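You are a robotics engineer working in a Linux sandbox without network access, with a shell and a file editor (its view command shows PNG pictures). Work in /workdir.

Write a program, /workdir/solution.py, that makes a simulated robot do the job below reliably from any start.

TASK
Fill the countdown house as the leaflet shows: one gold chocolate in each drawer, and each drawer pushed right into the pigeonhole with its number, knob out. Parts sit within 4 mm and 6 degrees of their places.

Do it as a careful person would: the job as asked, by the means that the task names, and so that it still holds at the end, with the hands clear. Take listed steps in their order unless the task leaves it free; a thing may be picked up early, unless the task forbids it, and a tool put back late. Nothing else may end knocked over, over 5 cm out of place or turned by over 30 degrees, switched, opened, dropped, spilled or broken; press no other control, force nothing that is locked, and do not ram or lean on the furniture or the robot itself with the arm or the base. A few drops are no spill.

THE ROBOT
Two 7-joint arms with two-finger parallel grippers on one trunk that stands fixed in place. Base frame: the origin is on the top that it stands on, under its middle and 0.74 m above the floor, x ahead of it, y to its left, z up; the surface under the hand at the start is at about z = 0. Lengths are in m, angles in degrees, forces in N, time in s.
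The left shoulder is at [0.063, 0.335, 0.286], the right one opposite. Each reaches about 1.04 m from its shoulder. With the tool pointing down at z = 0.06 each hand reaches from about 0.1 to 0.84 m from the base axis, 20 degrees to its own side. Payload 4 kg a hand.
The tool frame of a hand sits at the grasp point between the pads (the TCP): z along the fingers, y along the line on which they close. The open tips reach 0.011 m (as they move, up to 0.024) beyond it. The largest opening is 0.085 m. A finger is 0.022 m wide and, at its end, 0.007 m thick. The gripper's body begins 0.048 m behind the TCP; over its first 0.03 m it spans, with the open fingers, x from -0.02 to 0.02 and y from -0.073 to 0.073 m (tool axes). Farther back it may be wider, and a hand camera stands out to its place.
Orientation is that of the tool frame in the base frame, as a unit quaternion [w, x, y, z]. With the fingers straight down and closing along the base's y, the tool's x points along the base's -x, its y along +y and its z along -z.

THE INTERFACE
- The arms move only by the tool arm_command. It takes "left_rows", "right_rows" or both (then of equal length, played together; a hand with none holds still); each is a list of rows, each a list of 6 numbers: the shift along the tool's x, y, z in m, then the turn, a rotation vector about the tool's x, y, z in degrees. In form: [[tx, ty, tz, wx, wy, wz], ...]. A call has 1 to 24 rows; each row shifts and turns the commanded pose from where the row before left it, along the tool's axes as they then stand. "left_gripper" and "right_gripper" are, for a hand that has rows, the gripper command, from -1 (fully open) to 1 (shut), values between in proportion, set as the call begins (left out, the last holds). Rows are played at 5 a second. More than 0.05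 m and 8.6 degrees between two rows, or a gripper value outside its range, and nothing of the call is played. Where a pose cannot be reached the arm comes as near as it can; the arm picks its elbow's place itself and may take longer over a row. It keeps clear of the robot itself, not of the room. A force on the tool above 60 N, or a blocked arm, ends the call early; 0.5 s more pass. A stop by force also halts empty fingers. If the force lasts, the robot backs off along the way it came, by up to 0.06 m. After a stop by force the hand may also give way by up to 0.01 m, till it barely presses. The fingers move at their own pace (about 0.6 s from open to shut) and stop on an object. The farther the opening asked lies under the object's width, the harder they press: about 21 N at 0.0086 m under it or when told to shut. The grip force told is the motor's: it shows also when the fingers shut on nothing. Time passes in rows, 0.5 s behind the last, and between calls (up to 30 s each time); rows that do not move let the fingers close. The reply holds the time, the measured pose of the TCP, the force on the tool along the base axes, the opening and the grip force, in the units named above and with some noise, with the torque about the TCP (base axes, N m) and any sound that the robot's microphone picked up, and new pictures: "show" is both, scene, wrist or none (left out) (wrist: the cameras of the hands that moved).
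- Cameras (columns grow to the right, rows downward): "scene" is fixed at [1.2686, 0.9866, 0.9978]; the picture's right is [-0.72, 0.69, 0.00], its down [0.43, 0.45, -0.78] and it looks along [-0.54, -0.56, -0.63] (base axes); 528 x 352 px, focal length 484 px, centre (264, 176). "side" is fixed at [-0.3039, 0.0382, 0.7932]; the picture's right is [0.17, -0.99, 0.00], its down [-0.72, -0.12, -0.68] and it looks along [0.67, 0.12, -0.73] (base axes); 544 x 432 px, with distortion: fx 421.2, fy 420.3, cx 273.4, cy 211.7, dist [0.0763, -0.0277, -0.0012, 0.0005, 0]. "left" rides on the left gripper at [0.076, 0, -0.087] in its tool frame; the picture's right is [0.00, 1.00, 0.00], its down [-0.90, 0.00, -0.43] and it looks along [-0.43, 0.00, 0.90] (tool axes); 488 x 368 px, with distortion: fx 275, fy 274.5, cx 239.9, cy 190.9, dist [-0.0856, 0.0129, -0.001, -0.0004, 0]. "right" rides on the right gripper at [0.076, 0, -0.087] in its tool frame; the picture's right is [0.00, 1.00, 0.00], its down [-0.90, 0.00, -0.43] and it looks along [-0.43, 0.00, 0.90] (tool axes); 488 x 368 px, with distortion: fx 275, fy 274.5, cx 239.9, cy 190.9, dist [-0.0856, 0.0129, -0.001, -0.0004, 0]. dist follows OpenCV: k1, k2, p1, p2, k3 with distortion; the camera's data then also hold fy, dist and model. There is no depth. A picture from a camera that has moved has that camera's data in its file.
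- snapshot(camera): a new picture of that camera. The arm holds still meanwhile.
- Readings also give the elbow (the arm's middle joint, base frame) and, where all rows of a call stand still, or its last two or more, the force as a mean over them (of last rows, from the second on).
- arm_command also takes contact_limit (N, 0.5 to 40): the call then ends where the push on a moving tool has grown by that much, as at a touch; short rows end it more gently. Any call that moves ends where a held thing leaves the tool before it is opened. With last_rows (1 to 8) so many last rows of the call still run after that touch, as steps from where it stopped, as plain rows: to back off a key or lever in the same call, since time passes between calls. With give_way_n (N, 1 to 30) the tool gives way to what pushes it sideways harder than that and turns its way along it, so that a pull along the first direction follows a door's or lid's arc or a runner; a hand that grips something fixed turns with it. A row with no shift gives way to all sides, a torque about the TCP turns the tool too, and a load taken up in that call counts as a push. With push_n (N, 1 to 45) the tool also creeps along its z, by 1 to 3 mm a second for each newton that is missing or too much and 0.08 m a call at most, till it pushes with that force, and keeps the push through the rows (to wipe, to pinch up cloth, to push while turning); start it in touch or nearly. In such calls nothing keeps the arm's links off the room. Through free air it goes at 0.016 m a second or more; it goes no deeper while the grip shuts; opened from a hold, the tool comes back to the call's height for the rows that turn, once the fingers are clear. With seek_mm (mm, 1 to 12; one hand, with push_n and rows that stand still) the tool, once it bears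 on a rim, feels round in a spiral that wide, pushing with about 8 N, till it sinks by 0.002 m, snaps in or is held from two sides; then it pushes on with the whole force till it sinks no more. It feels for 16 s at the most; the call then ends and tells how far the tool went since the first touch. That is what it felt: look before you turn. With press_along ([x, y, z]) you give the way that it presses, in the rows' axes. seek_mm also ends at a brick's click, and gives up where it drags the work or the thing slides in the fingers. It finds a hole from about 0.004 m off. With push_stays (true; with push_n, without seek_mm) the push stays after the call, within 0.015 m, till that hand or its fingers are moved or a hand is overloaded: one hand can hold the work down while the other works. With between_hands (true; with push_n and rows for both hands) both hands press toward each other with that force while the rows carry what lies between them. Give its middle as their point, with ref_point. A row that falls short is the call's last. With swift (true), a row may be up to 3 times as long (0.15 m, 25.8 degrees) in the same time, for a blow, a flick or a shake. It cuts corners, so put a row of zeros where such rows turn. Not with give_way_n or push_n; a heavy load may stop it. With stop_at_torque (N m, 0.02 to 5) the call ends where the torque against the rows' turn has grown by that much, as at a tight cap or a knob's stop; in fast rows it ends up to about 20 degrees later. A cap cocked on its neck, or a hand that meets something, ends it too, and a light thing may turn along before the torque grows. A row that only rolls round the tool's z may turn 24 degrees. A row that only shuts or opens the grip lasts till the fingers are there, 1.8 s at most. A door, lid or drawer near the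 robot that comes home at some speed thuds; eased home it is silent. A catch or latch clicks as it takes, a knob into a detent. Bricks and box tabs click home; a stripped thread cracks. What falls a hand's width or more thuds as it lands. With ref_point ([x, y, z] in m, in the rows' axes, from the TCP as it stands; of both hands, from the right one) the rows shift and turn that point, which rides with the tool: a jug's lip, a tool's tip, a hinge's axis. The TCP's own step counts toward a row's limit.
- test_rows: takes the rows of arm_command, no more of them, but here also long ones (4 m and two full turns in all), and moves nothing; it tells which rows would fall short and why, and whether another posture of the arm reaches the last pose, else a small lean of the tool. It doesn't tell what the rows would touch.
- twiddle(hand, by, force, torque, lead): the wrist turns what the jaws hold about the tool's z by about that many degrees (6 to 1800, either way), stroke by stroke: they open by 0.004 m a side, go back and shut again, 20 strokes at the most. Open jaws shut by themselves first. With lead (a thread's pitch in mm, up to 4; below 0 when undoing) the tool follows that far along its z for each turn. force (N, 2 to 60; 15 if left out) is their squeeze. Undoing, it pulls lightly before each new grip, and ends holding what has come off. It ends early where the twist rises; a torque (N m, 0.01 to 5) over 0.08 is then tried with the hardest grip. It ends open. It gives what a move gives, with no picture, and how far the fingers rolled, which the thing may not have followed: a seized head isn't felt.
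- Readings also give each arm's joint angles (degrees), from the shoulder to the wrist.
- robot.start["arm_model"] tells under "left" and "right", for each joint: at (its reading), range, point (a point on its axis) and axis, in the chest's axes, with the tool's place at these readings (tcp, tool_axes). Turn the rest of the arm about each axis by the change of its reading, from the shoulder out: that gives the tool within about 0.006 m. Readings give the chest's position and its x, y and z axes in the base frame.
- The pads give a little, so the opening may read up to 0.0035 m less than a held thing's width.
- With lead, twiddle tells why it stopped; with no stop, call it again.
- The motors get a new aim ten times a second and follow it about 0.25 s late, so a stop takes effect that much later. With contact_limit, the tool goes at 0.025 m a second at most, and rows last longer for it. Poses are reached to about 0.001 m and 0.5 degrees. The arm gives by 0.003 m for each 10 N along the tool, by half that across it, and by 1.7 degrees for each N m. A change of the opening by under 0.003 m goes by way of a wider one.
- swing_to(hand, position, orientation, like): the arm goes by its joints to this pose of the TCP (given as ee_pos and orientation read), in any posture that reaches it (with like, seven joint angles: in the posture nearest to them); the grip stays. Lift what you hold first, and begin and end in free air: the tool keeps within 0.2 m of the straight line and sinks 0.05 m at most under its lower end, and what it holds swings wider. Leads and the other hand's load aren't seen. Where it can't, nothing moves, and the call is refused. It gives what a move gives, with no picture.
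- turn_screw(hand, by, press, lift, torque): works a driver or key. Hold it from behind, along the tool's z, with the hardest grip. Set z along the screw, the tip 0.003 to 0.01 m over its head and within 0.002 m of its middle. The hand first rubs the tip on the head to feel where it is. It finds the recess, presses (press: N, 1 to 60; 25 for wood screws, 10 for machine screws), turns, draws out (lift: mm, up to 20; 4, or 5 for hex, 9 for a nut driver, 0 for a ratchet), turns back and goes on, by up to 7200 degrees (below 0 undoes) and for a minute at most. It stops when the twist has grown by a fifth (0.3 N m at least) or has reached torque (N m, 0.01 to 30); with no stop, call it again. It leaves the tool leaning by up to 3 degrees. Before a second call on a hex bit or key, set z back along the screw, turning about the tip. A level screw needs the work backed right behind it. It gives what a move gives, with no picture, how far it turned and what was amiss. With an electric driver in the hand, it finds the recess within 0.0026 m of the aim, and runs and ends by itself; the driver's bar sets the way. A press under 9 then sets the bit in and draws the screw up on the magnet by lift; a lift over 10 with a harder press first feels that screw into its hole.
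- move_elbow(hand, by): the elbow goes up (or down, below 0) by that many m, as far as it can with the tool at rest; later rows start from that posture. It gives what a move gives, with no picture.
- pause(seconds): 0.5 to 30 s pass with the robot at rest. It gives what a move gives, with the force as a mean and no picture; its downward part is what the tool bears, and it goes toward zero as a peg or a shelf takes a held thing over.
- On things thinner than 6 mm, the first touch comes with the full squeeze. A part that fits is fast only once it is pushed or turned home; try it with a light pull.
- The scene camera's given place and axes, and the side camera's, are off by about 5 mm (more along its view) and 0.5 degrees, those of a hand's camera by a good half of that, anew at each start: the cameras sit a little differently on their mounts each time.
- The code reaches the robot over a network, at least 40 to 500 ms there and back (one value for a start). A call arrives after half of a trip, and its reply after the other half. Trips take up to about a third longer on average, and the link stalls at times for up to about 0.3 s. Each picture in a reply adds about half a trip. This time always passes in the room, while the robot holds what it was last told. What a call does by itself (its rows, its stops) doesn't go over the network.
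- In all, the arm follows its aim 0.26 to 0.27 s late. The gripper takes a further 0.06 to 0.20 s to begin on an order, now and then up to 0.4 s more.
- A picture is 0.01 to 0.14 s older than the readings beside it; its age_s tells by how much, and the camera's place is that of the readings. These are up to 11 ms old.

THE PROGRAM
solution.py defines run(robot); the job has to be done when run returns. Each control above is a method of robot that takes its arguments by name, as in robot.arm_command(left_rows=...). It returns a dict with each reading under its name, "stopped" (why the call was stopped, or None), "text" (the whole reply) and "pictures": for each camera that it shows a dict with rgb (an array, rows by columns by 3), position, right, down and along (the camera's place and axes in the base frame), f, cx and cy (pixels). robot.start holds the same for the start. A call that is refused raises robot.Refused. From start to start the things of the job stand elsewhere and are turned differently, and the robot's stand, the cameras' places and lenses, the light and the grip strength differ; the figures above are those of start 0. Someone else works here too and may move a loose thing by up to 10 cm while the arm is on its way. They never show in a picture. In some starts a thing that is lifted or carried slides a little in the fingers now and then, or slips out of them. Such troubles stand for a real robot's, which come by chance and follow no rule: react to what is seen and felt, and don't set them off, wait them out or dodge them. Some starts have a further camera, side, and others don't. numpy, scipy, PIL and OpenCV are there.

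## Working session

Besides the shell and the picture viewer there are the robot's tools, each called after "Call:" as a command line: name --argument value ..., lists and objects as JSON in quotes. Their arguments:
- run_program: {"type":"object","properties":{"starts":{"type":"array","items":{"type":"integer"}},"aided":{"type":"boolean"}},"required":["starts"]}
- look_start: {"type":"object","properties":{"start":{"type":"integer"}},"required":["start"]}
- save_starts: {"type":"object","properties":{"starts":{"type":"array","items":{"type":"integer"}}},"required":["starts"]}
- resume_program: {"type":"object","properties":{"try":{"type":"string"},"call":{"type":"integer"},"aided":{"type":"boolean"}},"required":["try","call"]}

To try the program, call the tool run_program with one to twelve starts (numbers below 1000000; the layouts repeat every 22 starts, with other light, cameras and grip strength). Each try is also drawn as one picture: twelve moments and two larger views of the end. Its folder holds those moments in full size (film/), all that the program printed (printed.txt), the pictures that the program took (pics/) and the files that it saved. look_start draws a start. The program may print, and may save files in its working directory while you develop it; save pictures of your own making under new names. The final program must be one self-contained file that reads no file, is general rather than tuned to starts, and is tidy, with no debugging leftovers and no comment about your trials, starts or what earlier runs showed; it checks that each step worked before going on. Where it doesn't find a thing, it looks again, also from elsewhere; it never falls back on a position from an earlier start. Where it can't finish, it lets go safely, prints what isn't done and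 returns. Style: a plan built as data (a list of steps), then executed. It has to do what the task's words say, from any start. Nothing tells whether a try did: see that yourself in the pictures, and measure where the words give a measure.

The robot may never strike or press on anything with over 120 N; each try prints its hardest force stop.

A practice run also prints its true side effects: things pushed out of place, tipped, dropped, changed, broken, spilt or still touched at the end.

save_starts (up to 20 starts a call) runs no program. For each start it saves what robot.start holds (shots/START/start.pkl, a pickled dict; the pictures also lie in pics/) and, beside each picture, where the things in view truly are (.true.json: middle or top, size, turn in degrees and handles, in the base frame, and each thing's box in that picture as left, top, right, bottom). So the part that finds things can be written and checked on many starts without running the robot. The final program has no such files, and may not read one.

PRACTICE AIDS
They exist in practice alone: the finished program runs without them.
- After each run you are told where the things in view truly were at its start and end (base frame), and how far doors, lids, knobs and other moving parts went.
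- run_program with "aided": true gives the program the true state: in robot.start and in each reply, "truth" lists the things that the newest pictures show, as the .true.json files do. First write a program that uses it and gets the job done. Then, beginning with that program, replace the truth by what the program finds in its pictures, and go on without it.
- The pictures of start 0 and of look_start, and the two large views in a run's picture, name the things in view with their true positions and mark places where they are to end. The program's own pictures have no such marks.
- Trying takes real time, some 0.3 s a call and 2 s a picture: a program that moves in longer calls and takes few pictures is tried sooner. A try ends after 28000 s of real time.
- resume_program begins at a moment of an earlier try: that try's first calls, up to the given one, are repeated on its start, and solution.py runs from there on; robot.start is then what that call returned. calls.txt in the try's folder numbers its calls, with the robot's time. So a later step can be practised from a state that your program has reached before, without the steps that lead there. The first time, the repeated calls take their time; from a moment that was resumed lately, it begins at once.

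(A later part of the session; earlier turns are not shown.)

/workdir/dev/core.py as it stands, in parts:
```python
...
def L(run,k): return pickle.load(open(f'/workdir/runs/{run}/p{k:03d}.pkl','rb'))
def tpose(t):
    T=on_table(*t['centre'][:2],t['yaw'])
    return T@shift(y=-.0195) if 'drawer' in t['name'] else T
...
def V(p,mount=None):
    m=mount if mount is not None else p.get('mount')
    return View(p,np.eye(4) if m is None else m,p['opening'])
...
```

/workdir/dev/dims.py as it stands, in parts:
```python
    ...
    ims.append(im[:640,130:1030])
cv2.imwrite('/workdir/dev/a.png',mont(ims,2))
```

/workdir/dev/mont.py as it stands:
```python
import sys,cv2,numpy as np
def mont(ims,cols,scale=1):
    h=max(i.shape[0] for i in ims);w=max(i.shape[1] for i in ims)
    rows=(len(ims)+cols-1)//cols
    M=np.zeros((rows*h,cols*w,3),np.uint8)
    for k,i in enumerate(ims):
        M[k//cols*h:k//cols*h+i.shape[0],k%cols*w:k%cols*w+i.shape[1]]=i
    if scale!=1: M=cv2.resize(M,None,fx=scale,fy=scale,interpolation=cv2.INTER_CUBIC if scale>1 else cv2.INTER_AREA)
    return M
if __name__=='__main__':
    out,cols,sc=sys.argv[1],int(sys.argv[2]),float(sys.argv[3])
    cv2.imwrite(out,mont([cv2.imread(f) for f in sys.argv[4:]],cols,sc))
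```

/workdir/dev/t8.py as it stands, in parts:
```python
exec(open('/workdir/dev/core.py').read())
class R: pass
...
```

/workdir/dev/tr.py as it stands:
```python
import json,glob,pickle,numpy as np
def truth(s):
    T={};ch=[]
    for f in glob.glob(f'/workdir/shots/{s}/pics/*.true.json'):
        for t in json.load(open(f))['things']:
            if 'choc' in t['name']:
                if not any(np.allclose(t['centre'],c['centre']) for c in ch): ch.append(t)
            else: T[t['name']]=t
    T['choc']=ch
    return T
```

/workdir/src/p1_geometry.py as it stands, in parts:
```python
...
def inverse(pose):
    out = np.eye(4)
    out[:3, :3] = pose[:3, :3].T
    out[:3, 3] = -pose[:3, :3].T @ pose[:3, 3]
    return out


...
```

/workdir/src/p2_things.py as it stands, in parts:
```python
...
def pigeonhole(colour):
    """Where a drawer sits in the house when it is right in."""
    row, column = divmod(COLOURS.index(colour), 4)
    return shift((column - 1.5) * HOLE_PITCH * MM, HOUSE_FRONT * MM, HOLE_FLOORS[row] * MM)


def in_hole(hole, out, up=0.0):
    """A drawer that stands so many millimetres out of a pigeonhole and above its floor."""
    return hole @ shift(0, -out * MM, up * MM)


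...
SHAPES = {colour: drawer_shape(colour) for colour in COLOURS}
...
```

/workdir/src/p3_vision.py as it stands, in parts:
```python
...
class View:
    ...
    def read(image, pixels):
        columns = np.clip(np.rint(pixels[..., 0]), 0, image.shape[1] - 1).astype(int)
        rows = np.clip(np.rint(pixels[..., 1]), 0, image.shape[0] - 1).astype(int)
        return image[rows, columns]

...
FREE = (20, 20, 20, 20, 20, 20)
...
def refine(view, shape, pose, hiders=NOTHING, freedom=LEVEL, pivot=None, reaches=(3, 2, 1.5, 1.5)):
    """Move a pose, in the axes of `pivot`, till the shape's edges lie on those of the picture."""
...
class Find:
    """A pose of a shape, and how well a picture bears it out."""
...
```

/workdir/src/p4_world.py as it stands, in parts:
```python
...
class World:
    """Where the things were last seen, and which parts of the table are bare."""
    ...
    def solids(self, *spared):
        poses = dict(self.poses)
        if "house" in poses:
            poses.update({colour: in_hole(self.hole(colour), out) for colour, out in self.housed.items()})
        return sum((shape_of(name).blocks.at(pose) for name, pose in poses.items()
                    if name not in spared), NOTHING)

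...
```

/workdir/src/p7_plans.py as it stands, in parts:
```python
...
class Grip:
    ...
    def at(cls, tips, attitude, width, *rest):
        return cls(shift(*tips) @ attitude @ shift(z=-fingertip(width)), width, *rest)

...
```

```bash
cd /workdir/dev; export OMP_NUM_THREADS=1; for s in 2 3 13; do grep -B2 "has slid" ../runs/013_start$s/log.txt | grep -E "view|held" | paste - - | cut -c1-100| head -4; done; grep -B14 -m1 "stopped in row 2 (right hand): the force" ../runs/013_start1/log.txt | grep -v " err" | cut -c1-170; cat > sh2.py <<'E'
# sh2.py cols scale run:k ... : raw pictures, with the true things printed
exec(open('/workdir/dev/core.py').read())
ims=[]
for a in sys.argv[3:]:
    run,k=a.split(':');run=run.replace('_','_start');p=L(run,int(k));im=np.asarray(p['rgb'])[...,::-1].copy();cv2.putText(im,a,(6,18),0,0.55,(0,255,255),1);ims.append(im)
cv2.imwrite('/workdir/dev/a.png',mont(ims,int(sys.argv[1]),float(sys.argv[2])))
E
```

```text
  view 79 right	held [  0.4  -9.7  28.  -28.4   0.2   0.2] 0.9761904761904762 0.4421052631578947 1.0
  view 82 right	held [ -0.4 -10.7  25.2 -28.1  -0.1  -0.1] 1.0 0.3375 1.0
  view 86 right	held [0.5 0.9 1.5 0.4 0.  0. ] 0.9615384615384616 0.5473684210526316 0.53333336
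  view 90 right	held [  0.6 -13.6  24.6 -29.9   0.1   0.1] 0.9629629629629629 0.3375 1.0
  view 93 right	held [ -0.1 -15.6  26.3 -29.3  -0.   -0.1] 1.0 0.3125 0.90909094
  view 97 right	held [  0.1 -15.3  26.7 -28.4   0.    0.1] 1.0 0.42105263157894735 1.0
  view 101 right	held [ 0.2 -0.6  0.1 -0.3 -0.2  0.1] 1.0 0.5684210526315789 0.5
  view 105 right	held [ -0.2 -12.3  19.  -26.   -0.    0. ] 0.8775510204081632 0.5157894736842106 1.
  view 40 right	held [ 0.6  6.2 -5.4  4.2 -1.2 -0.1] 0.7319587628865979 0.9509803921568627 1.0
  view 97 right	held [  0.3 -13.9  19.4 -27.4  -0.   -0. ] 0.9166666666666666 0.5052631578947369 0.9
    551.5s cpu 30 left 4 [270.9  21.8 152. ] [  5.  43. -22. 108. -36.  64. 142.]  open 22.1 0N [-0.1, -0.2, 0.0]  
  view 53 left
house [-0.5 -1.1  0.9 -0.3  0.4 -0.2] 0.9502487562189055 0.6767676767676768 1.0
gauge green -1
STEP have the teal drawer at hand
STEP put a chocolate into the teal drawer
    554.8s cpu 31 left 9 [468.9 178.8 338.7] [ 12.  18. -11.  80.   3.  83. 118.]  open 22.7 0N [0.0, 0.2, -0.4]  
    561.4s cpu 31 left swing [402.2 335.2 450.2] [  6.   4.   7.  76.  -0. 100.   2.] [ 5. -0.  6.  0. -0. -0.  0.] open 22.7 0N [-0.3, -0.8, 0.1]  
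    565.2s cpu 31 right swing [208.6 191.4 340. ] [76. 33.  3. 55. -2. 92. 61.] [-0.  0. -1. -0.  0.  0. -0.] open 22.8 0N [-0.2, -0.1, 0.2]  
    567.2s cpu 31 right 7 [209.  191.5  93.6] [76. 44.  3. 83. -2. 53. 62.]  open 39.8 0N [0.1, 0.3, 0.5]  
  view 54 right
    570.1s cpu 31 right 2 [208.3 191.5  51.7] [75. 47.  2. 85. -2. 48. 62.]  open 39.8 0N [0.0, 0.6, -0.1] stopped in row 2 (right hand): the force on the tool changed by
```

```bash
cd /workdir/dev; export OMP_NUM_THREADS=1; python sh2.py 3 1 013_2:79 013_2:86 013_13:40 013_1:54 013_1:55 013_13:97; python - <<'E'
exec(open('/workdir/dev/core.py').read())
for r,k in (('013_start2',79),('013_start13',40)):
    p=L(r,k);print([ (t['name'],t['centre'],t['tilt']) for t in p['truth'] if t['centre'][2]>0.03 and t['name'][:4] in('pink','yell')])
p=L('013_start1',54);print([(t['centre'],t['tilt']) for t in p['truth'] if 'choc' in t['name']])
E
sed -n 255,300p ../runs/013_start1/log.txt | grep -v " err" | cut -c1-150 | tail -22
```

```text
[('yellow little drawer', [0.257, -0.097, 0.107], 0), ('pink little drawer', [0.407, 0.053, 0.075], 1)]
[('yellow little drawer', [0.345, 0.031, 0.111], 0)]
[([0.258, -0.135, 0.101], 0), ([0.188, 0.18, 0.015], 126), ([0.188, -0.043, 0.101], 0), ([0.222, 0.268, 0.015], 0), ([0.293, -0.181, 0.101], 0), ([0.223, -0.088, 0.101], 0), ([0.208, 0.191, 0.015], 0)]
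    348.1s cpu 24 left 9 [541.6  87.7 339. ] [ 25.  32.  -4.  56.   2.  91. 115.]  open 22.4 0N [-0.9, -0.6, -0.1]  
    354.6s cpu 24 left swing [401.6 335.2 450. ] [  6.   4.   8.  76.  -1. 100.   2.] [ 6. -0.  6.  0. -0. -0.  0.] open 22.4 0N [-0.1, -1.8, 0.5]  
    358.9s cpu 24 right swing [280.7 169.  340.4] [67. 33.  3. 54. -1. 92. 72.] [-1.  0. -2. -0.  1.  0. -0.] open 21.9 0N [0.8, -0.5, 0.9]  
    360.9s cpu 24 right 7 [283.1 182.1  94.1] [68. 45.  2. 79. -2. 56. 72.]  open 40.1 0N [0.1, -0.3, -0.3]  
  view 33 right
    364.2s cpu 24 right 2 [286.4 178.6  29.5] [66. 51.  2. 82. -2. 48. 73.]  open 40.1 0N [0.1, 0.4, 0.8]  
    365.4s cpu 24 right 2 [286.4 178.5  29.3] [66. 51.  2. 82. -2. 48. 73.]  open 22.9 8N [0.4, 0.7, 0.7]  
    366.4s cpu 24 right 2 [285.9 179.1  52.2] [68. 48.  3. 82. -3. 49. 74.]  open 22.9 9N [0.5, -0.2, 0.7]  
    370.6s cpu 24 right 18 [ 485.4 -120.    81.4] [ 26.  38.  -0.  99.   0.  44. 111.]  open 22.9 8N [1.0, 0.0, -1.1]  
  view 34 right
held [-0.4  1.5  0.8 -0.  -0.  -0. ] 1.0 0.5 0.875
    372.0s cpu 24 right 2 [449.6 -77.5  79.5] [ 33.  37.  -0. 101.   1.  42. 104.]  open 22.9 9N [0.1, 0.6, 0.3]  
    372.8s cpu 24 right 1 [449.1 -78.2  69.2] [ 32.  38.  -0. 101.   1.  41. 104.]  open 22.9 8N [0.8, -0.1, 0.2]  
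    374.8s cpu 24 right 7 [448.6 -77.7  39.1] [ 33.  41.   0. 103.  -1.  36. 106.]  open 22.9 8N [-0.2, -0.5, 0.2]  
release [   1.1   -0.7    9.9    0.3   -0.4 -137.3]
    376.0s cpu 24 right 2 [448.6 -77.8  39.1] [ 33.  41.   0. 103.  -1.  36. 106.]  open 25.3 0N [0.3, 1.0, 0.3]  
    377.2s cpu 24 right 2 [448.7 -77.7  39.2] [ 33.  41.   0. 103.  -1.  36. 106.]  open 22.7 1N [0.7, -0.1, 0.6]  
    379.1s cpu 24 right 7 [ 489.3 -116.5   79.7] [ 26.  38.  -0.  98.   0.  44. 111.]  open 22.7 1N [0.0, -0.5, -0.4]  
  view 35 right
filled [0. 0. 0.]
SETBACK no chocolate is seen in the yellow drawer
    382.0s cpu 25 right 8 [ 489.7 -112.4  342.5] [ 26.  24.  -0.  70.   0.  86. 110.]  open 22.7 0N [0.1, 0.5, 0.4]  
```

View /workdir/dev/a.png

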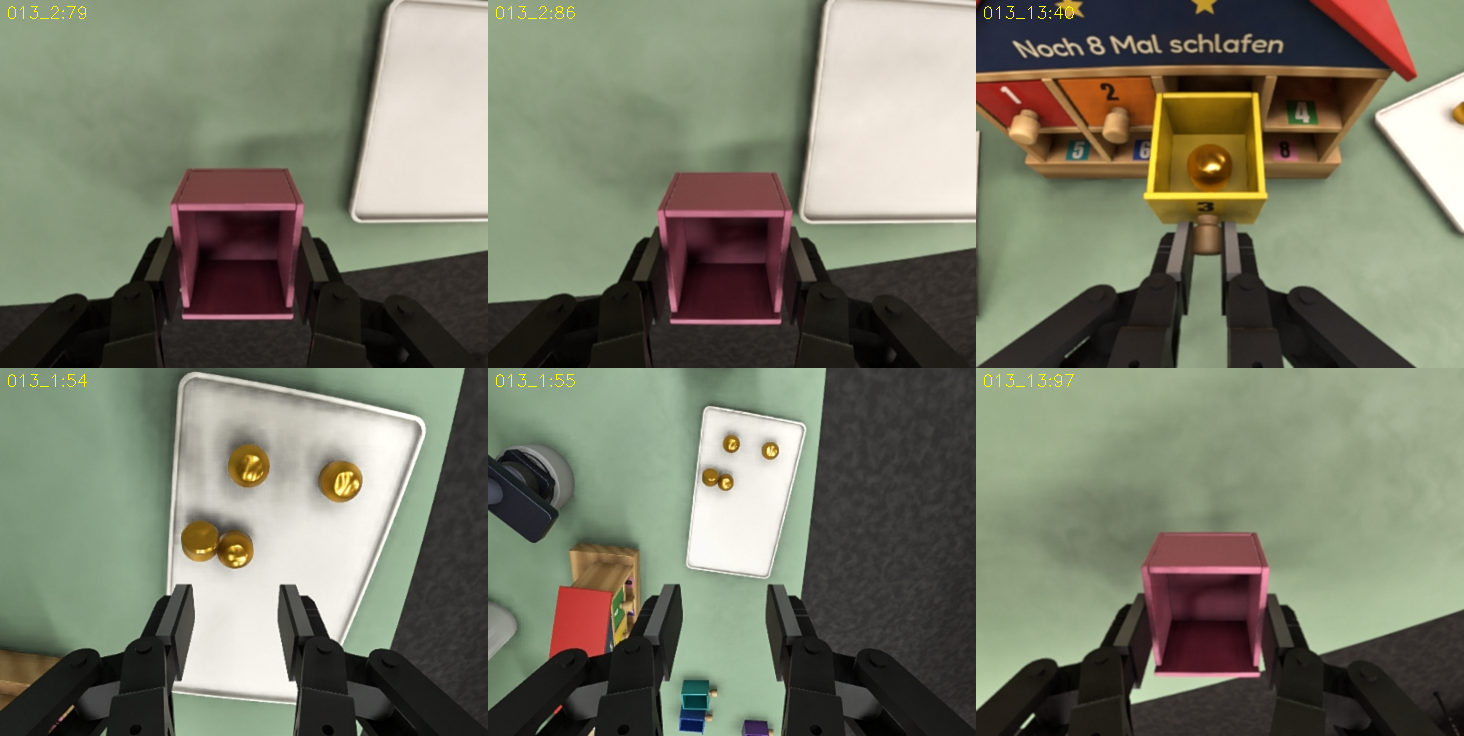

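```bash
cd /workdir/dev; export OMP_NUM_THREADS=1; cat > lg.py <<'E'
# helpers over run logs
import re
def events(run):
    k=None;step=None
    for l in open(f'/workdir/runs/{run}/log.txt'):
        if l.startswith('  view'): k=int(l.split()[1])
        elif l.startswith('STEP'): step=l[5:].strip()
        elif not l.startswith(' '): yield k,step,l.strip()
E
cat > t17.py <<'E'
exec(open('/workdir/dev/core.py').read())
from lg import events
import glob
for run in sorted(glob.glob('/workdir/runs/013*')):
  run=run.split('/')[-1]
  for k,step,l in events(run):
    if l.startswith('gauge'):
        _,c,o=l.split();p=L(run,k);v=V(p);T={t['name'].split()[0]:t for t in p['truth']}
        w=World();w.__dict__.update(p['world']);H=refine(v,SHAPES['house'],w.poses['house'],w.solids('house'),FREE)
        true=-(inverse(tpose(T['countdown'])@pigeonhole(c))@tpose(T[c]))[1,3]*1000 if c in T else np.nan
        if o=='None' or abs(int(o)-true)>1.9:
            hole=H@pigeonhole(c);hid=SHAPES['house'].blocks.at(H)
            F=[Find(v,SHAPES[c],in_hole(hole,round(true)+d),hid) for d in range(-3,7)]
            print(run,k,c,o,round(true,1),' '.join('%.2f'%f.support for f in F),'share %.2f paint %.2f'%(F[3].share,F[3].paint))
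E
python t17.py; grep -B7 -E "refused|fell short" ../runs/013_start[34]/log.txt -h | grep -v " err" | cut -c1-150
```

```text
013_start13 58 green None 0.9 0.68 0.55 0.58 0.36 0.13 0.54 0.41 0.44 0.40 0.30 share 0.38 paint 0.76
013_start13 71 teal None 0.1 0.36 0.48 0.45 0.16 0.41 0.26 0.41 0.44 0.49 0.28 share 0.30 paint 0.94
013_start13 111 pink 19 21.1 0.31 0.84 0.41 0.32 0.53 0.29 0.38 0.35 0.30 0.25 share 0.52 paint 0.74
013_start2 75 purple None 0.7 0.32 0.65 0.59 0.44 0.31 0.15 0.47 0.51 0.44 0.37 share 0.38 paint 0.93
013_start2 77 purple None 0.7 0.45 0.68 0.49 0.46 0.26 0.17 0.49 0.44 0.44 0.33 share 0.38 paint 0.94
013_start3 16 red None 20.5 0.29 0.31 0.55 0.42 0.42 0.24 0.38 0.39 0.24 0.29 share 0.54 paint 0.84
013_start3 44 yellow 4 6.2 0.56 0.86 0.77 0.58 0.72 0.47 0.30 0.34 0.34 0.40 share 0.42 paint 1.00
013_start3 46 yellow 4 0.4 0.55 0.71 0.62 0.59 0.54 0.38 0.42 0.63 0.44 0.56 share 0.38 paint 1.00
013_start3 67 teal 1 -0.9 0.32 0.77 0.68 0.84 0.67 0.79 0.46 0.36 0.42 0.51 share 0.30 paint 0.84
013_start3 87 purple 4 0.4 0.48 0.68 0.61 0.49 0.44 0.21 0.21 0.56 0.53 0.49 share 0.38 paint 0.82
013_start4 68 green None 0.6 0.55 0.62 0.56 0.28 0.18 0.23 0.56 0.47 0.40 0.44 share 0.38 paint 0.82
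013_start4 79 teal None -0.1 0.45 0.48 0.48 0.18 0.28 0.36 0.41 0.51 0.58 0.47 share 0.38 paint 0.93
013_start4 81 teal None -0.1 0.45 0.52 0.13 0.03 0.31 0.26 0.33 0.44 0.49 0.49 share 0.38 paint 0.93
013_start4 96 blue None 2.5 0.48 0.41 0.64 0.51 0.21 0.49 0.51 0.42 0.47 0.28 share 0.38 paint 0.76
013_start4 98 blue None -0.3 0.52 0.35 0.48 0.36 0.05 0.28 0.30 0.40 0.49 0.37 share 0.38 paint 0.93
  view 21 right
STEP have the orange drawer at hand
STEP put a chocolate into the orange drawer
    260.3s cpu 27 right 7 [ 64.  173.2 339.5] [  60.   40.  -67.   64. -143.  -97.  -92.]  open 58.0 0N [0.5, 0.1, 0.0]  
    260.3s cpu 27 right swing [ 64.  173.2 339.5] [  60.   40.  -67.   64. -143.  -97.  -92.] [ -10.   26.  -72.  -20. -142. -179.   38.] open 58.0 0N
SETBACK a move was refused: it found no way there; nothing moved
--
    549.5s cpu 48 right 2 [ 755.7 -310.3   40.7] [ 11.  71.  35.  38. 147. -77.  75.]  open 50.1 20N [1.1, -0.3, 0.9]  
    550.8s cpu 48 right 3 [ 754.4 -310.5   94.7] [ 10.  68.  36.  34. 147. -84.  73.]  open 50.1 19N [0.1, -0.9, -1.1]  
    556.2s cpu 48 right 24 [347.  117.9  97.9] [ 79.  46.  38.  86. 149. -58.  26.]  open 50.1 19N [0.8, -0.3, 0.0]  
    558.7s cpu 48 right 9 [214.8 259.9 100.4] [ 92.  55.  38.  67. 147. -68.   2.]  open 50.1 19N [-0.2, 0.0, 0.8]  
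SETBACK the right hand fell short of its aim
--
  view 53 right
    575.9s cpu 49 right 8 [ 613.  -316.8  340.3] [ 19.  37.  40.  53. 157. -96.  77.]  open 57.9 0N [0.3, 0.2, 1.2]  
  view 54 right
STEP have the green drawer at hand
    575.9s cpu 50 right swing [ 613.  -316.8  340.3] [ 19.  37.  40.  53. 157. -96.  77.] [  17.    3.   38.    1.  158. -189.  -77.] open 57.9 0N [0.
SETBACK a move was refused: it found no way there; nothing moved
```

```bash
cd /workdir; ls; wc -l src/*.py dev/*.py; cat dev/mk.sh; cat src/p1_geometry.py src/p2_things.py
```

```text
dev
pics
runs
shots
solution.py
src
start0
   171 src/p1_geometry.py
   192 src/p2_things.py
   424 src/p3_vision.py
   121 src/p4_world.py
   225 src/p5_arms.py
   112 src/p6_station.py
   257 src/p7_plans.py
   290 src/p8_job.py
    46 src/p9_run.py
    26 dev/core.py
    24 dev/core0.py
    40 dev/debug.py
    79 dev/dims.py
    21 dev/dims2.py
    37 dev/e1.py
    59 dev/e2.py
    40 dev/e3.py
    14 dev/e4.py
    13 dev/e5.py
    25 dev/e6.py
    30 dev/e7.py
     8 dev/ed.py
     8 dev/lg.py
    71 dev/lib0.py
    12 dev/mont.py
     4 dev/pm.py
    20 dev/rect.py
     6 dev/sh2.py
     8 dev/show.py
    17 dev/t1.py
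     9 dev/t10.py
     7 dev/t11.py
    19 dev/t12.py
    13 dev/t13.py
    20 dev/t14.py
    20 dev/t15.py
     6 dev/t16.py
    14 dev/t17.py
    13 dev/t2.py
    11 dev/t3.py
    13 dev/t4.py
    21 dev/t5.py
    24 dev/t6.py
    19 dev/t7.py
    34 dev/t8.py
    32 dev/t9.py
    26 dev/top.py
    10 dev/tr.py
    17 dev/tt.py
    10 dev/v1.py
    12 dev/v2.py
    33 dev/v3.py
     3 dev/v4.py
  2786 total
#!/bin/bash
cd /workdir; cat src/p*.py "$@" > solution.py; python -m pyflakes solution.py 2>/dev/null; python -c "import ast;ast.parse(open('solution.py').read())"
"""Fill the countdown house: a chocolate into each drawer, each drawer into its pigeonhole.

Lengths are in metres and angles in degrees. Poses are 4 x 4 matrices in the base frame.
The house and the drawers have x to the right, y away from their front and z up.
"""
import itertools
from collections import Counter
from contextlib import contextmanager, suppress
from dataclasses import dataclass, replace
from typing import Callable

import cv2
import numpy as np
from scipy.spatial.transform import Rotation

MM = 0.001
UP = np.array([0.0, 0.0, 1.0])
HANDS = ("left", "right")


# ---------------------------------------------------------------- geometry

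def turn(x=0.0, y=0.0, z=0.0):
    """The pose that turns by a rotation vector."""
    pose = np.eye(4)
    pose[:3, :3] = cv2.Rodrigues(np.radians([x, y, z], dtype=float))[0]
    return pose


def shift(x=0.0, y=0.0, z=0.0):
    pose = np.eye(4)
    pose[:3, 3] = x, y, z
    return pose


def nudge(six):
    """The pose of a shift in millimetres and a turn in degrees."""
    return shift(*np.asarray(six[:3]) * MM) @ turn(*six[3:])


def on_table(x, y, yaw):
    return shift(x, y) @ turn(z=yaw)


def inverse(pose):
    out = np.eye(4)
    out[:3, :3] = pose[:3, :3].T
    out[:3, 3] = -pose[:3, :3].T @ pose[:3, 3]
    return out


def apply(pose, points):
    return np.asarray(points) @ pose[:3, :3].T + pose[:3, 3]


def yaw_of(pose):
    return np.degrees(np.arctan2(pose[1, 0], pose[0, 0]))


def turn_between(a, b):
    """The rotation vector from pose a to pose b, in a's axes."""
    return Rotation.from_matrix(a[:3, :3].T @ b[:3, :3]).as_rotvec(degrees=True)


def apart(a, b):
    """Distance and angle between two poses."""
    return np.linalg.norm(a[:3, 3] - b[:3, 3]), np.linalg.norm(turn_between(a, b))


def blend(a, b, part):
    out = a @ turn(*turn_between(a, b) * part)
    out[:3, 3] = a[:3, 3] + (b[:3, 3] - a[:3, 3]) * part
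    return out


def wrap(angle):
    return (angle + 180.0) % 360.0 - 180.0


def unit(vectors):
    return vectors / (np.linalg.norm(vectors, axis=-1, keepdims=True) + 1e-12)


def raised(pose, height):
    return shift(z=height) @ pose


def spun(pose, middle, angle):
    """The pose turned about the upright line through its point `middle`."""
    pivot = apply(pose, middle)
    return shift(*pivot) @ turn(z=angle) @ shift(*-pivot) @ pose


def between(poses, stride=0.04, angle=8.0):
    """Poses in small steps along straight lines through these, without the first."""
    steps = []
    for a, b in zip(poses, poses[1:]):
        count = int(np.ceil(max(*np.divide(apart(a, b), (stride, angle)), 1e-6)))
        steps += [blend(a, b, (k + 1) / count) for k in range(count)]
    return steps


class Blocks:
    """Boxes, each with its pose and its half sizes."""

    def __init__(self, poses=np.zeros((0, 4, 4)), halves=np.zeros((0, 3))):
        self.poses, self.halves = poses, halves

    def __add__(self, other):
        return Blocks(np.vstack([self.poses, other.poses]), np.vstack([self.halves, other.halves]))

    def at(self, poses):
        """These boxes moved to a pose, or to each of several."""
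        poses = np.reshape(poses, (-1, 1, 4, 4))
        return Blocks((poses @ self.poses).reshape(-1, 4, 4), np.tile(self.halves, (len(poses), 1)))

    def grown(self, margin):
        return Blocks(self.poses, self.halves + margin)

    def corners(self):
        local = self.halves[:, None] * list(itertools.product((-1, 1), repeat=3))
        return local @ self.poses[:, :3, :3].transpose(0, 2, 1) + self.poses[:, None, :3, 3]

    def local(self, points):
        return (np.reshape(points, (1, -1, 3)) - self.poses[:, None, :3, 3]) @ self.poses[:, :3, :3]

    def contain(self, points):
        return (np.abs(self.local(points)) <= self.halves[:, None]).all(axis=2).any(axis=0)

    def hide(self, points, eye):
        """Which of the points lie behind or in a box, seen from `eye`."""
        start, half = self.local(eye), self.halves[:, None] - 0.1 * MM
        way = self.local(points) - start
        way[np.abs(way) < 1e-9] = 1e-9
        one, two = (-half - start) / way, (half - start) / way
        enter, leave = np.minimum(one, two).max(axis=2), np.maximum(one, two).min(axis=2)
        return ((enter < leave) & (enter < 1) & (leave > 0)).any(axis=0)

    def gap(self, other, far=0.03):
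        """The least gap between these boxes and the others, up to `far`; below 0 they overlap."""
        over = np.abs(other.local(self.poses[:, :3, 3])) - other.halves[:, None]
        j, i = np.nonzero(over.max(axis=2) < np.linalg.norm(self.halves, axis=1) + far)
        a, b = self.poses[i, :3, :3], other.poses[j, :3, :3]
        faces = [turned.transpose(0, 2, 1) for turned in (a, b)]
        crossed = np.cross(faces[0][:, :, None], faces[1][:, None]).reshape(-1, 9, 3)
        axes = unit(np.concatenate(faces + [crossed + 1e-6], axis=1))
        offset = (other.poses[j] - self.poses[i])[:, :3, 3:]
        gaps = (np.abs(axes @ offset) - np.abs(axes @ a) @ self.halves[i, :, None]
                - np.abs(axes @ b) @ other.halves[j, :, None])
        return gaps.max(axis=1).min(initial=far)


def boxes(*ranges, frame=np.eye(4)):
    """Blocks from their x, y and z ranges in millimetres, in the axes of `frame`."""
    ranges = np.array(ranges, float) * MM
    return Blocks(np.array([frame @ shift(*middle) for middle in ranges.mean(axis=2)]),
                  np.ptp(ranges, axis=2) / 2)


def rod(a, b, radius):
    """A square block round the line from a to b."""
    along = unit(np.subtract(b, a))
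    across = unit(np.cross(along, (0.1, 0.9, 0.2)))
    pose = shift(*np.add(a, b) / 2)
    pose[:3, :3] = np.array([across, np.cross(along, across), along]).T
    return Blocks(pose[None], np.array([[radius, radius, np.linalg.norm(np.subtract(b, a)) / 2]]))


NOTHING = Blocks()


# ---------------------------------------------------------------- the things

# The leaflet's order, which is that of the numbers on drawers and pigeonholes.
COLOURS = ("red", "orange", "yellow", "green", "teal", "blue", "purple", "pink")

# Hue from, hue to, least and most saturation, least brightness.
PAINT = {
    "red": (-6, 15, 0.36, 1, 0.10), "orange": (17, 38, 0.45, 1, 0.15),
    "yellow": (40, 66, 0.38, 1, 0.15), "green": (102, 138, 0.29, 1, 0.06),
    "teal": (155, 198, 0.27, 1, 0.06), "blue": (205, 240, 0.25, 1, 0.07),
    "purple": (250, 300, 0.20, 1, 0.06), "pink": (-36, -3, 0.15, 0.62, 0.22),
    "gold": (24, 54, 0.45, 1, 0.12), "wood": (24, 54, 0.22, 0.66, 0.18),
    "navy": (180, 250, 0.10, 1, 0.04), "white": (-180, 180, 0, 0.22, 0.50),
    "table": (66, 160, 0.10, 0.29, 0.20),
}
TABLE_TINT = np.array([0.885, 1, 0.83], np.float32)     # the colours are balanced on the table


def chain(*corners):
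    return list(zip(corners, corners[1:]))


def mirrored(edges):
    return list(edges) + [tuple((-x, y, z) for x, y, z in edge) for edge in edges]


def grid(xs, ys, zs, frame=np.eye(4)):
    return apply(frame, np.array(list(itertools.product(xs, ys, zs)), float) * MM)


class Shape:
    """A thing's blocks, points along its edges, and points of known paint on its surface."""

    def __init__(self, blocks, edges, spacing, painted):
        self.blocks, self.painted = blocks, painted
        points, ways = [], []
        for a, b in np.array(edges, float) * MM:
            count = max(1, int(np.linalg.norm(b - a) / (spacing * MM)))
            points += [a + (b - a) * (k + 1) / (count + 1) for k in range(count)]
            ways += [unit(b - a)] * count
        self.points, self.ways = np.array(points), np.array(ways)

    def edges(self, eye):
        """The edge points that show from `eye`, and the directions of their edges."""
        seen = ~self.blocks.hide(self.points, eye)
        return self.points[seen], self.ways[seen]

    def paints(self, eye):
        return [(paint, points[~self.blocks.hide(points, eye)]) for paint, points in self.painted]


class Chocolate(Shape):
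    """A cylinder with a dome: its only edge is its outline."""

    RADIUS, HEIGHT = 12 * MM, 21 * MM
    PROFILE = np.array([(11.7, 0), (11.9, 11), (11.4, 12.6), (10.5, 14), (9.3, 15.5), (7.8, 17),
                        (6.1, 18.3), (4.3, 19.5), (1.8, 20.7)]) * MM        # radii and heights

    def __init__(self):
        ring = np.array([apply(turn(z=a), (9 * MM, 0, 11 * MM)) for a in range(0, 360, 30)])
        self.painted = [("gold", ring)]
        self.blocks = sum((boxes(((-11.1, 11.1), (-4.6, 4.6), (0, 21)), frame=turn(z=a))
                           for a in range(0, 180, 45)), NOTHING)

    def edges(self, eye):
        ray = unit(UP * self.HEIGHT / 2 - eye)
        across = unit(np.cross(ray, (1.0, 0.01, 0.0)))
        angles = np.radians(np.arange(0, 360, 10))[:, None]
        outward = np.cos(angles) * across + np.sin(angles) * np.cross(ray, across)
        rings = unit(outward * (1, 1, 0))[:, None] * self.PROFILE[:, :1] + UP * self.PROFILE[:, 1:]
        outermost = (rings * outward[:, None]).sum(axis=2).argmax(axis=1)
        return rings[np.arange(len(rings)), outermost], np.cross(ray, outward)

    def paints(self, eye):
        return self.painted


# A drawer's origin is the middle of its front's lower edge.
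DRAWER_WIDTH, DRAWER_LENGTH, DRAWER_RIM, DRAWER_FLOOR = 50 * MM, 57 * MM, 37 * MM, 3 * MM
DRAWER_MIDDLE = np.array([0, 28.5, 19]) * MM
DRAWER_HULL = boxes(((-25, 25), (0, 57), (0, 38)))
KNOB_WIDTH = 14 * MM
CHOCOLATE_PLACE = shift(*DRAWER_MIDDLE[:2], DRAWER_FLOOR)


def drawer_shape(colour):
    out, inner, top, rim = 24.8, 22.2, 40.3, 36.4
    blocks = boxes(((-out, out), (0, 2.8), (0, top)), ((-out, out), (54.1, 56.9), (0, rim)),
                   ((-out, -inner), (0, 56.9), (0, rim)), ((inner, out), (0, 56.9), (0, rim)),
                   ((-out, out), (0, 56.9), (0, 3.2)), ((-6.5, 6.5), (-18, 0), (8.5, 21.5)))
    edges = [((-out, y, z), (out, y, z)) for y, z in ((0, top), (0, 0), (56.9, rim), (56.9, 0))]
    edges += [((-inner, y, z), (inner, y, z)) for y, z in ((2.8, top), (54.1, rim), (54.1, 3.2))]
    edges += mirrored(chain((out, 5, rim), (out, 56.9, rim), (out, 56.9, 0), (out, 0, 0),
                            (out, 0, top)) + [((inner, 5, rim), (inner, 54.1, rim))])
    body = np.vstack([grid((-23.5, 23.5), (8, 22, 36, 50), (rim,)),
                      grid((-15, 0, 15), (1.5,), (top,)), grid((-15, 0, 15), (55.5,), (rim,)),
                      grid((-out, -inner, inner, out), (9, 29, 48), (9, 28)),
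                      grid((-17, 17), (0, 2.8, 54.1, 56.9), (9, 28)),
                      grid((-17, 17), (9, 29, 48), (0,))])
    knob = np.vstack([grid((-3, 3), (-10, -14), (8.5, 21.5)), grid((-3, 3), (-18,), (12, 18)),
                      grid((-6.5, 6.5), (-10, -14), (12, 18))])
    return Shape(blocks, edges, 5, [(colour, body), ("wood", knob)])


# The house's origin is the middle of its plinth's underside.
HOUSE_FRONT, HOLE_PITCH, HOLE_FLOORS, HOLE_HEIGHT = -50.5, 58, (85, 35), 45


def pigeonhole(colour):
    """Where a drawer sits in the house when it is right in."""
    row, column = divmod(COLOURS.index(colour), 4)
    return shift((column - 1.5) * HOLE_PITCH * MM, HOUSE_FRONT * MM, HOLE_FLOORS[row] * MM)


def in_hole(hole, out, up=0.0):
    """A drawer that stands so many millimetres out of a pigeonhole and above its floor."""
    return hole @ shift(0, -out * MM, up * MM)


def house_shape():
    front, back, ridge, slope, eaves = HOUSE_FRONT, 12.4, 216.7, 0.63, 131.2
    blocks = boxes(((-132.7, 132.7), (front - 0.5, 53.4), (0, 34.8)),
                   ((-118.5, 118.5), (front - 0.7, back), (80, 84.7)),
                   ((-118.5, 118.5), (front, back), (129.3, 135)),
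                   ((-118.5, 118.5), (back - 5, back), (35, 135)),
                   ((-80, 80), (front, back), (135, 160)), ((-40, 40), (front, back), (160, 186)))
    edges, roof = [], []
    for wall in np.arange(-2, 3) * HOLE_PITCH:
        blocks += boxes(((wall - 2.8, wall + 2.8), (front, back), (35, 130)))
        edges += [((wall + side, front, z + 2), (wall + side, front, z + HOLE_HEIGHT))
                  for side in (-2.85, 2.85) for z in HOLE_FLOORS]
    for middle in (np.arange(4) - 1.5) * HOLE_PITCH:
        edges += [((middle - 27, front - y, z), (middle + 27, front - y, z))
                  for y, z in ((0.8, 80), (0.8, 84.7), (0, 129.3), (0, 135))]
    for side in (-1, 1):
        frame = shift(z=ridge * MM) @ turn(y=side * np.degrees(np.arctan(slope)))
        blocks += boxes(((0, side * 155), (front - 3.3, back + 2), (-5, 0)), frame=frame)
        roof.append(grid(side * np.linspace(10, 145, 7), (front + 4, -19, back - 4), (0,), frame))
    low = ridge - eaves * slope
    edges += mirrored(chain((0, front - 3.3, ridge), (eaves, front - 3.3, low),
                            (eaves, back + 2, low), (0, back + 2, ridge))
                      + [((0, front - 3.3, ridge - 6), (128, front - 3.3, ridge - 6 - 128 * slope))]
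                      + chain((0, front - 0.5, 0), (132.7, front - 0.5, 0), (132.7, front - 0.5, 34.8),
                              (132.7, 53.4, 34.8), (0, 53.4, 34.8)))
    wood = np.vstack([grid(np.linspace(-120, 120, 7), (front - 0.5, 53.4), (10, 25)),
                      grid(np.linspace(-120, 120, 7), (30, 45), (35,)),
                      grid((-133, 133), (-35, 0, 35), (10, 25)),
                      grid((-119, 119), (-35, 0), (55, 100))])
    gable = np.vstack([grid((-75, 75), (front,), (141, 150)), grid((-45, 45), (front,), (160,)),
                       grid((-20, 20), (front,), (183,))])
    return Shape(blocks, edges, 9, [("red", np.vstack(roof)), ("wood", wood), ("navy", gable)])


def leaflet_shape():
    """A card that leans back on a foot; its origin is the middle of its lower edge."""
    lean = turn(x=-30)
    corners = grid((-210, 210), (0,), (0, 297), lean)[[0, 1, 3, 2, 0]] / MM
    margin = np.vstack([grid((-204, 204), (0,), np.linspace(15, 285, 10), lean),
                        grid(np.linspace(-190, 190, 10), (0,), (4, 292), lean)])
    plan = grid(np.linspace(105, 185, 5), (0,), (25, 35), lean)
    blocks = (boxes(((-210, 210), (0, 25), (12, 297)), frame=lean)
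              + boxes(((-210, 210), (20, 184), (0, 25)), ((-210, 210), (90, 184), (0, 140))))
    return Shape(blocks, chain(*corners), 15, [("white", margin), ("red", plan)])


TRAY_FLOOR = 4 * MM
CHOCOLATE = Chocolate()
SHAPES = {colour: drawer_shape(colour) for colour in COLOURS}
SHAPES.update(house=house_shape(), leaflet=leaflet_shape(), chocolate=CHOCOLATE)

# The hand, in its tool frame.
CAMERA = shift(0.076, 0, -0.0866) @ turn(y=-25.5) @ turn(z=90)
HAND_BODY = boxes(((-58, -30), (-24, 24), (-120, -79)), ((64, 100), (-17, 17), (-114, -80)),
                  ((30, 82), (-48, 48), (-170, -138)), ((-38, 38), (-38, 38), (-170, -92)))


def fingertip(opening):
    """How far the fingertips reach beyond the tool point."""
    return np.sqrt(0.057 ** 2 - (opening / 2 - 0.005) ** 2) - 0.0326


def fingers(opening):
    tip, pad = fingertip(opening) / MM, opening / 2 / MM
    ranges = [((-11, 11), (pad, pad + 7), (tip - 37, tip)),
              ((-7.5, 7.5), (pad + 7, pad + 13), (tip - 37, tip - 6)),
              ((-14, 14), (pad, pad + 17), (tip - 50, tip - 37)),
              ((-15, 15), (pad / 2, pad + 31), (tip - 62, tip - 43)),
              ((-18, 18), (0, pad / 2 + 52), (-56, -44)),
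              ((-20, 20), (0, pad / 4 + 63), (-92, -56))]
    return boxes(*[(x, np.multiply(side, y), z) for x, y, z in ranges for side in (-1, 1)])
```

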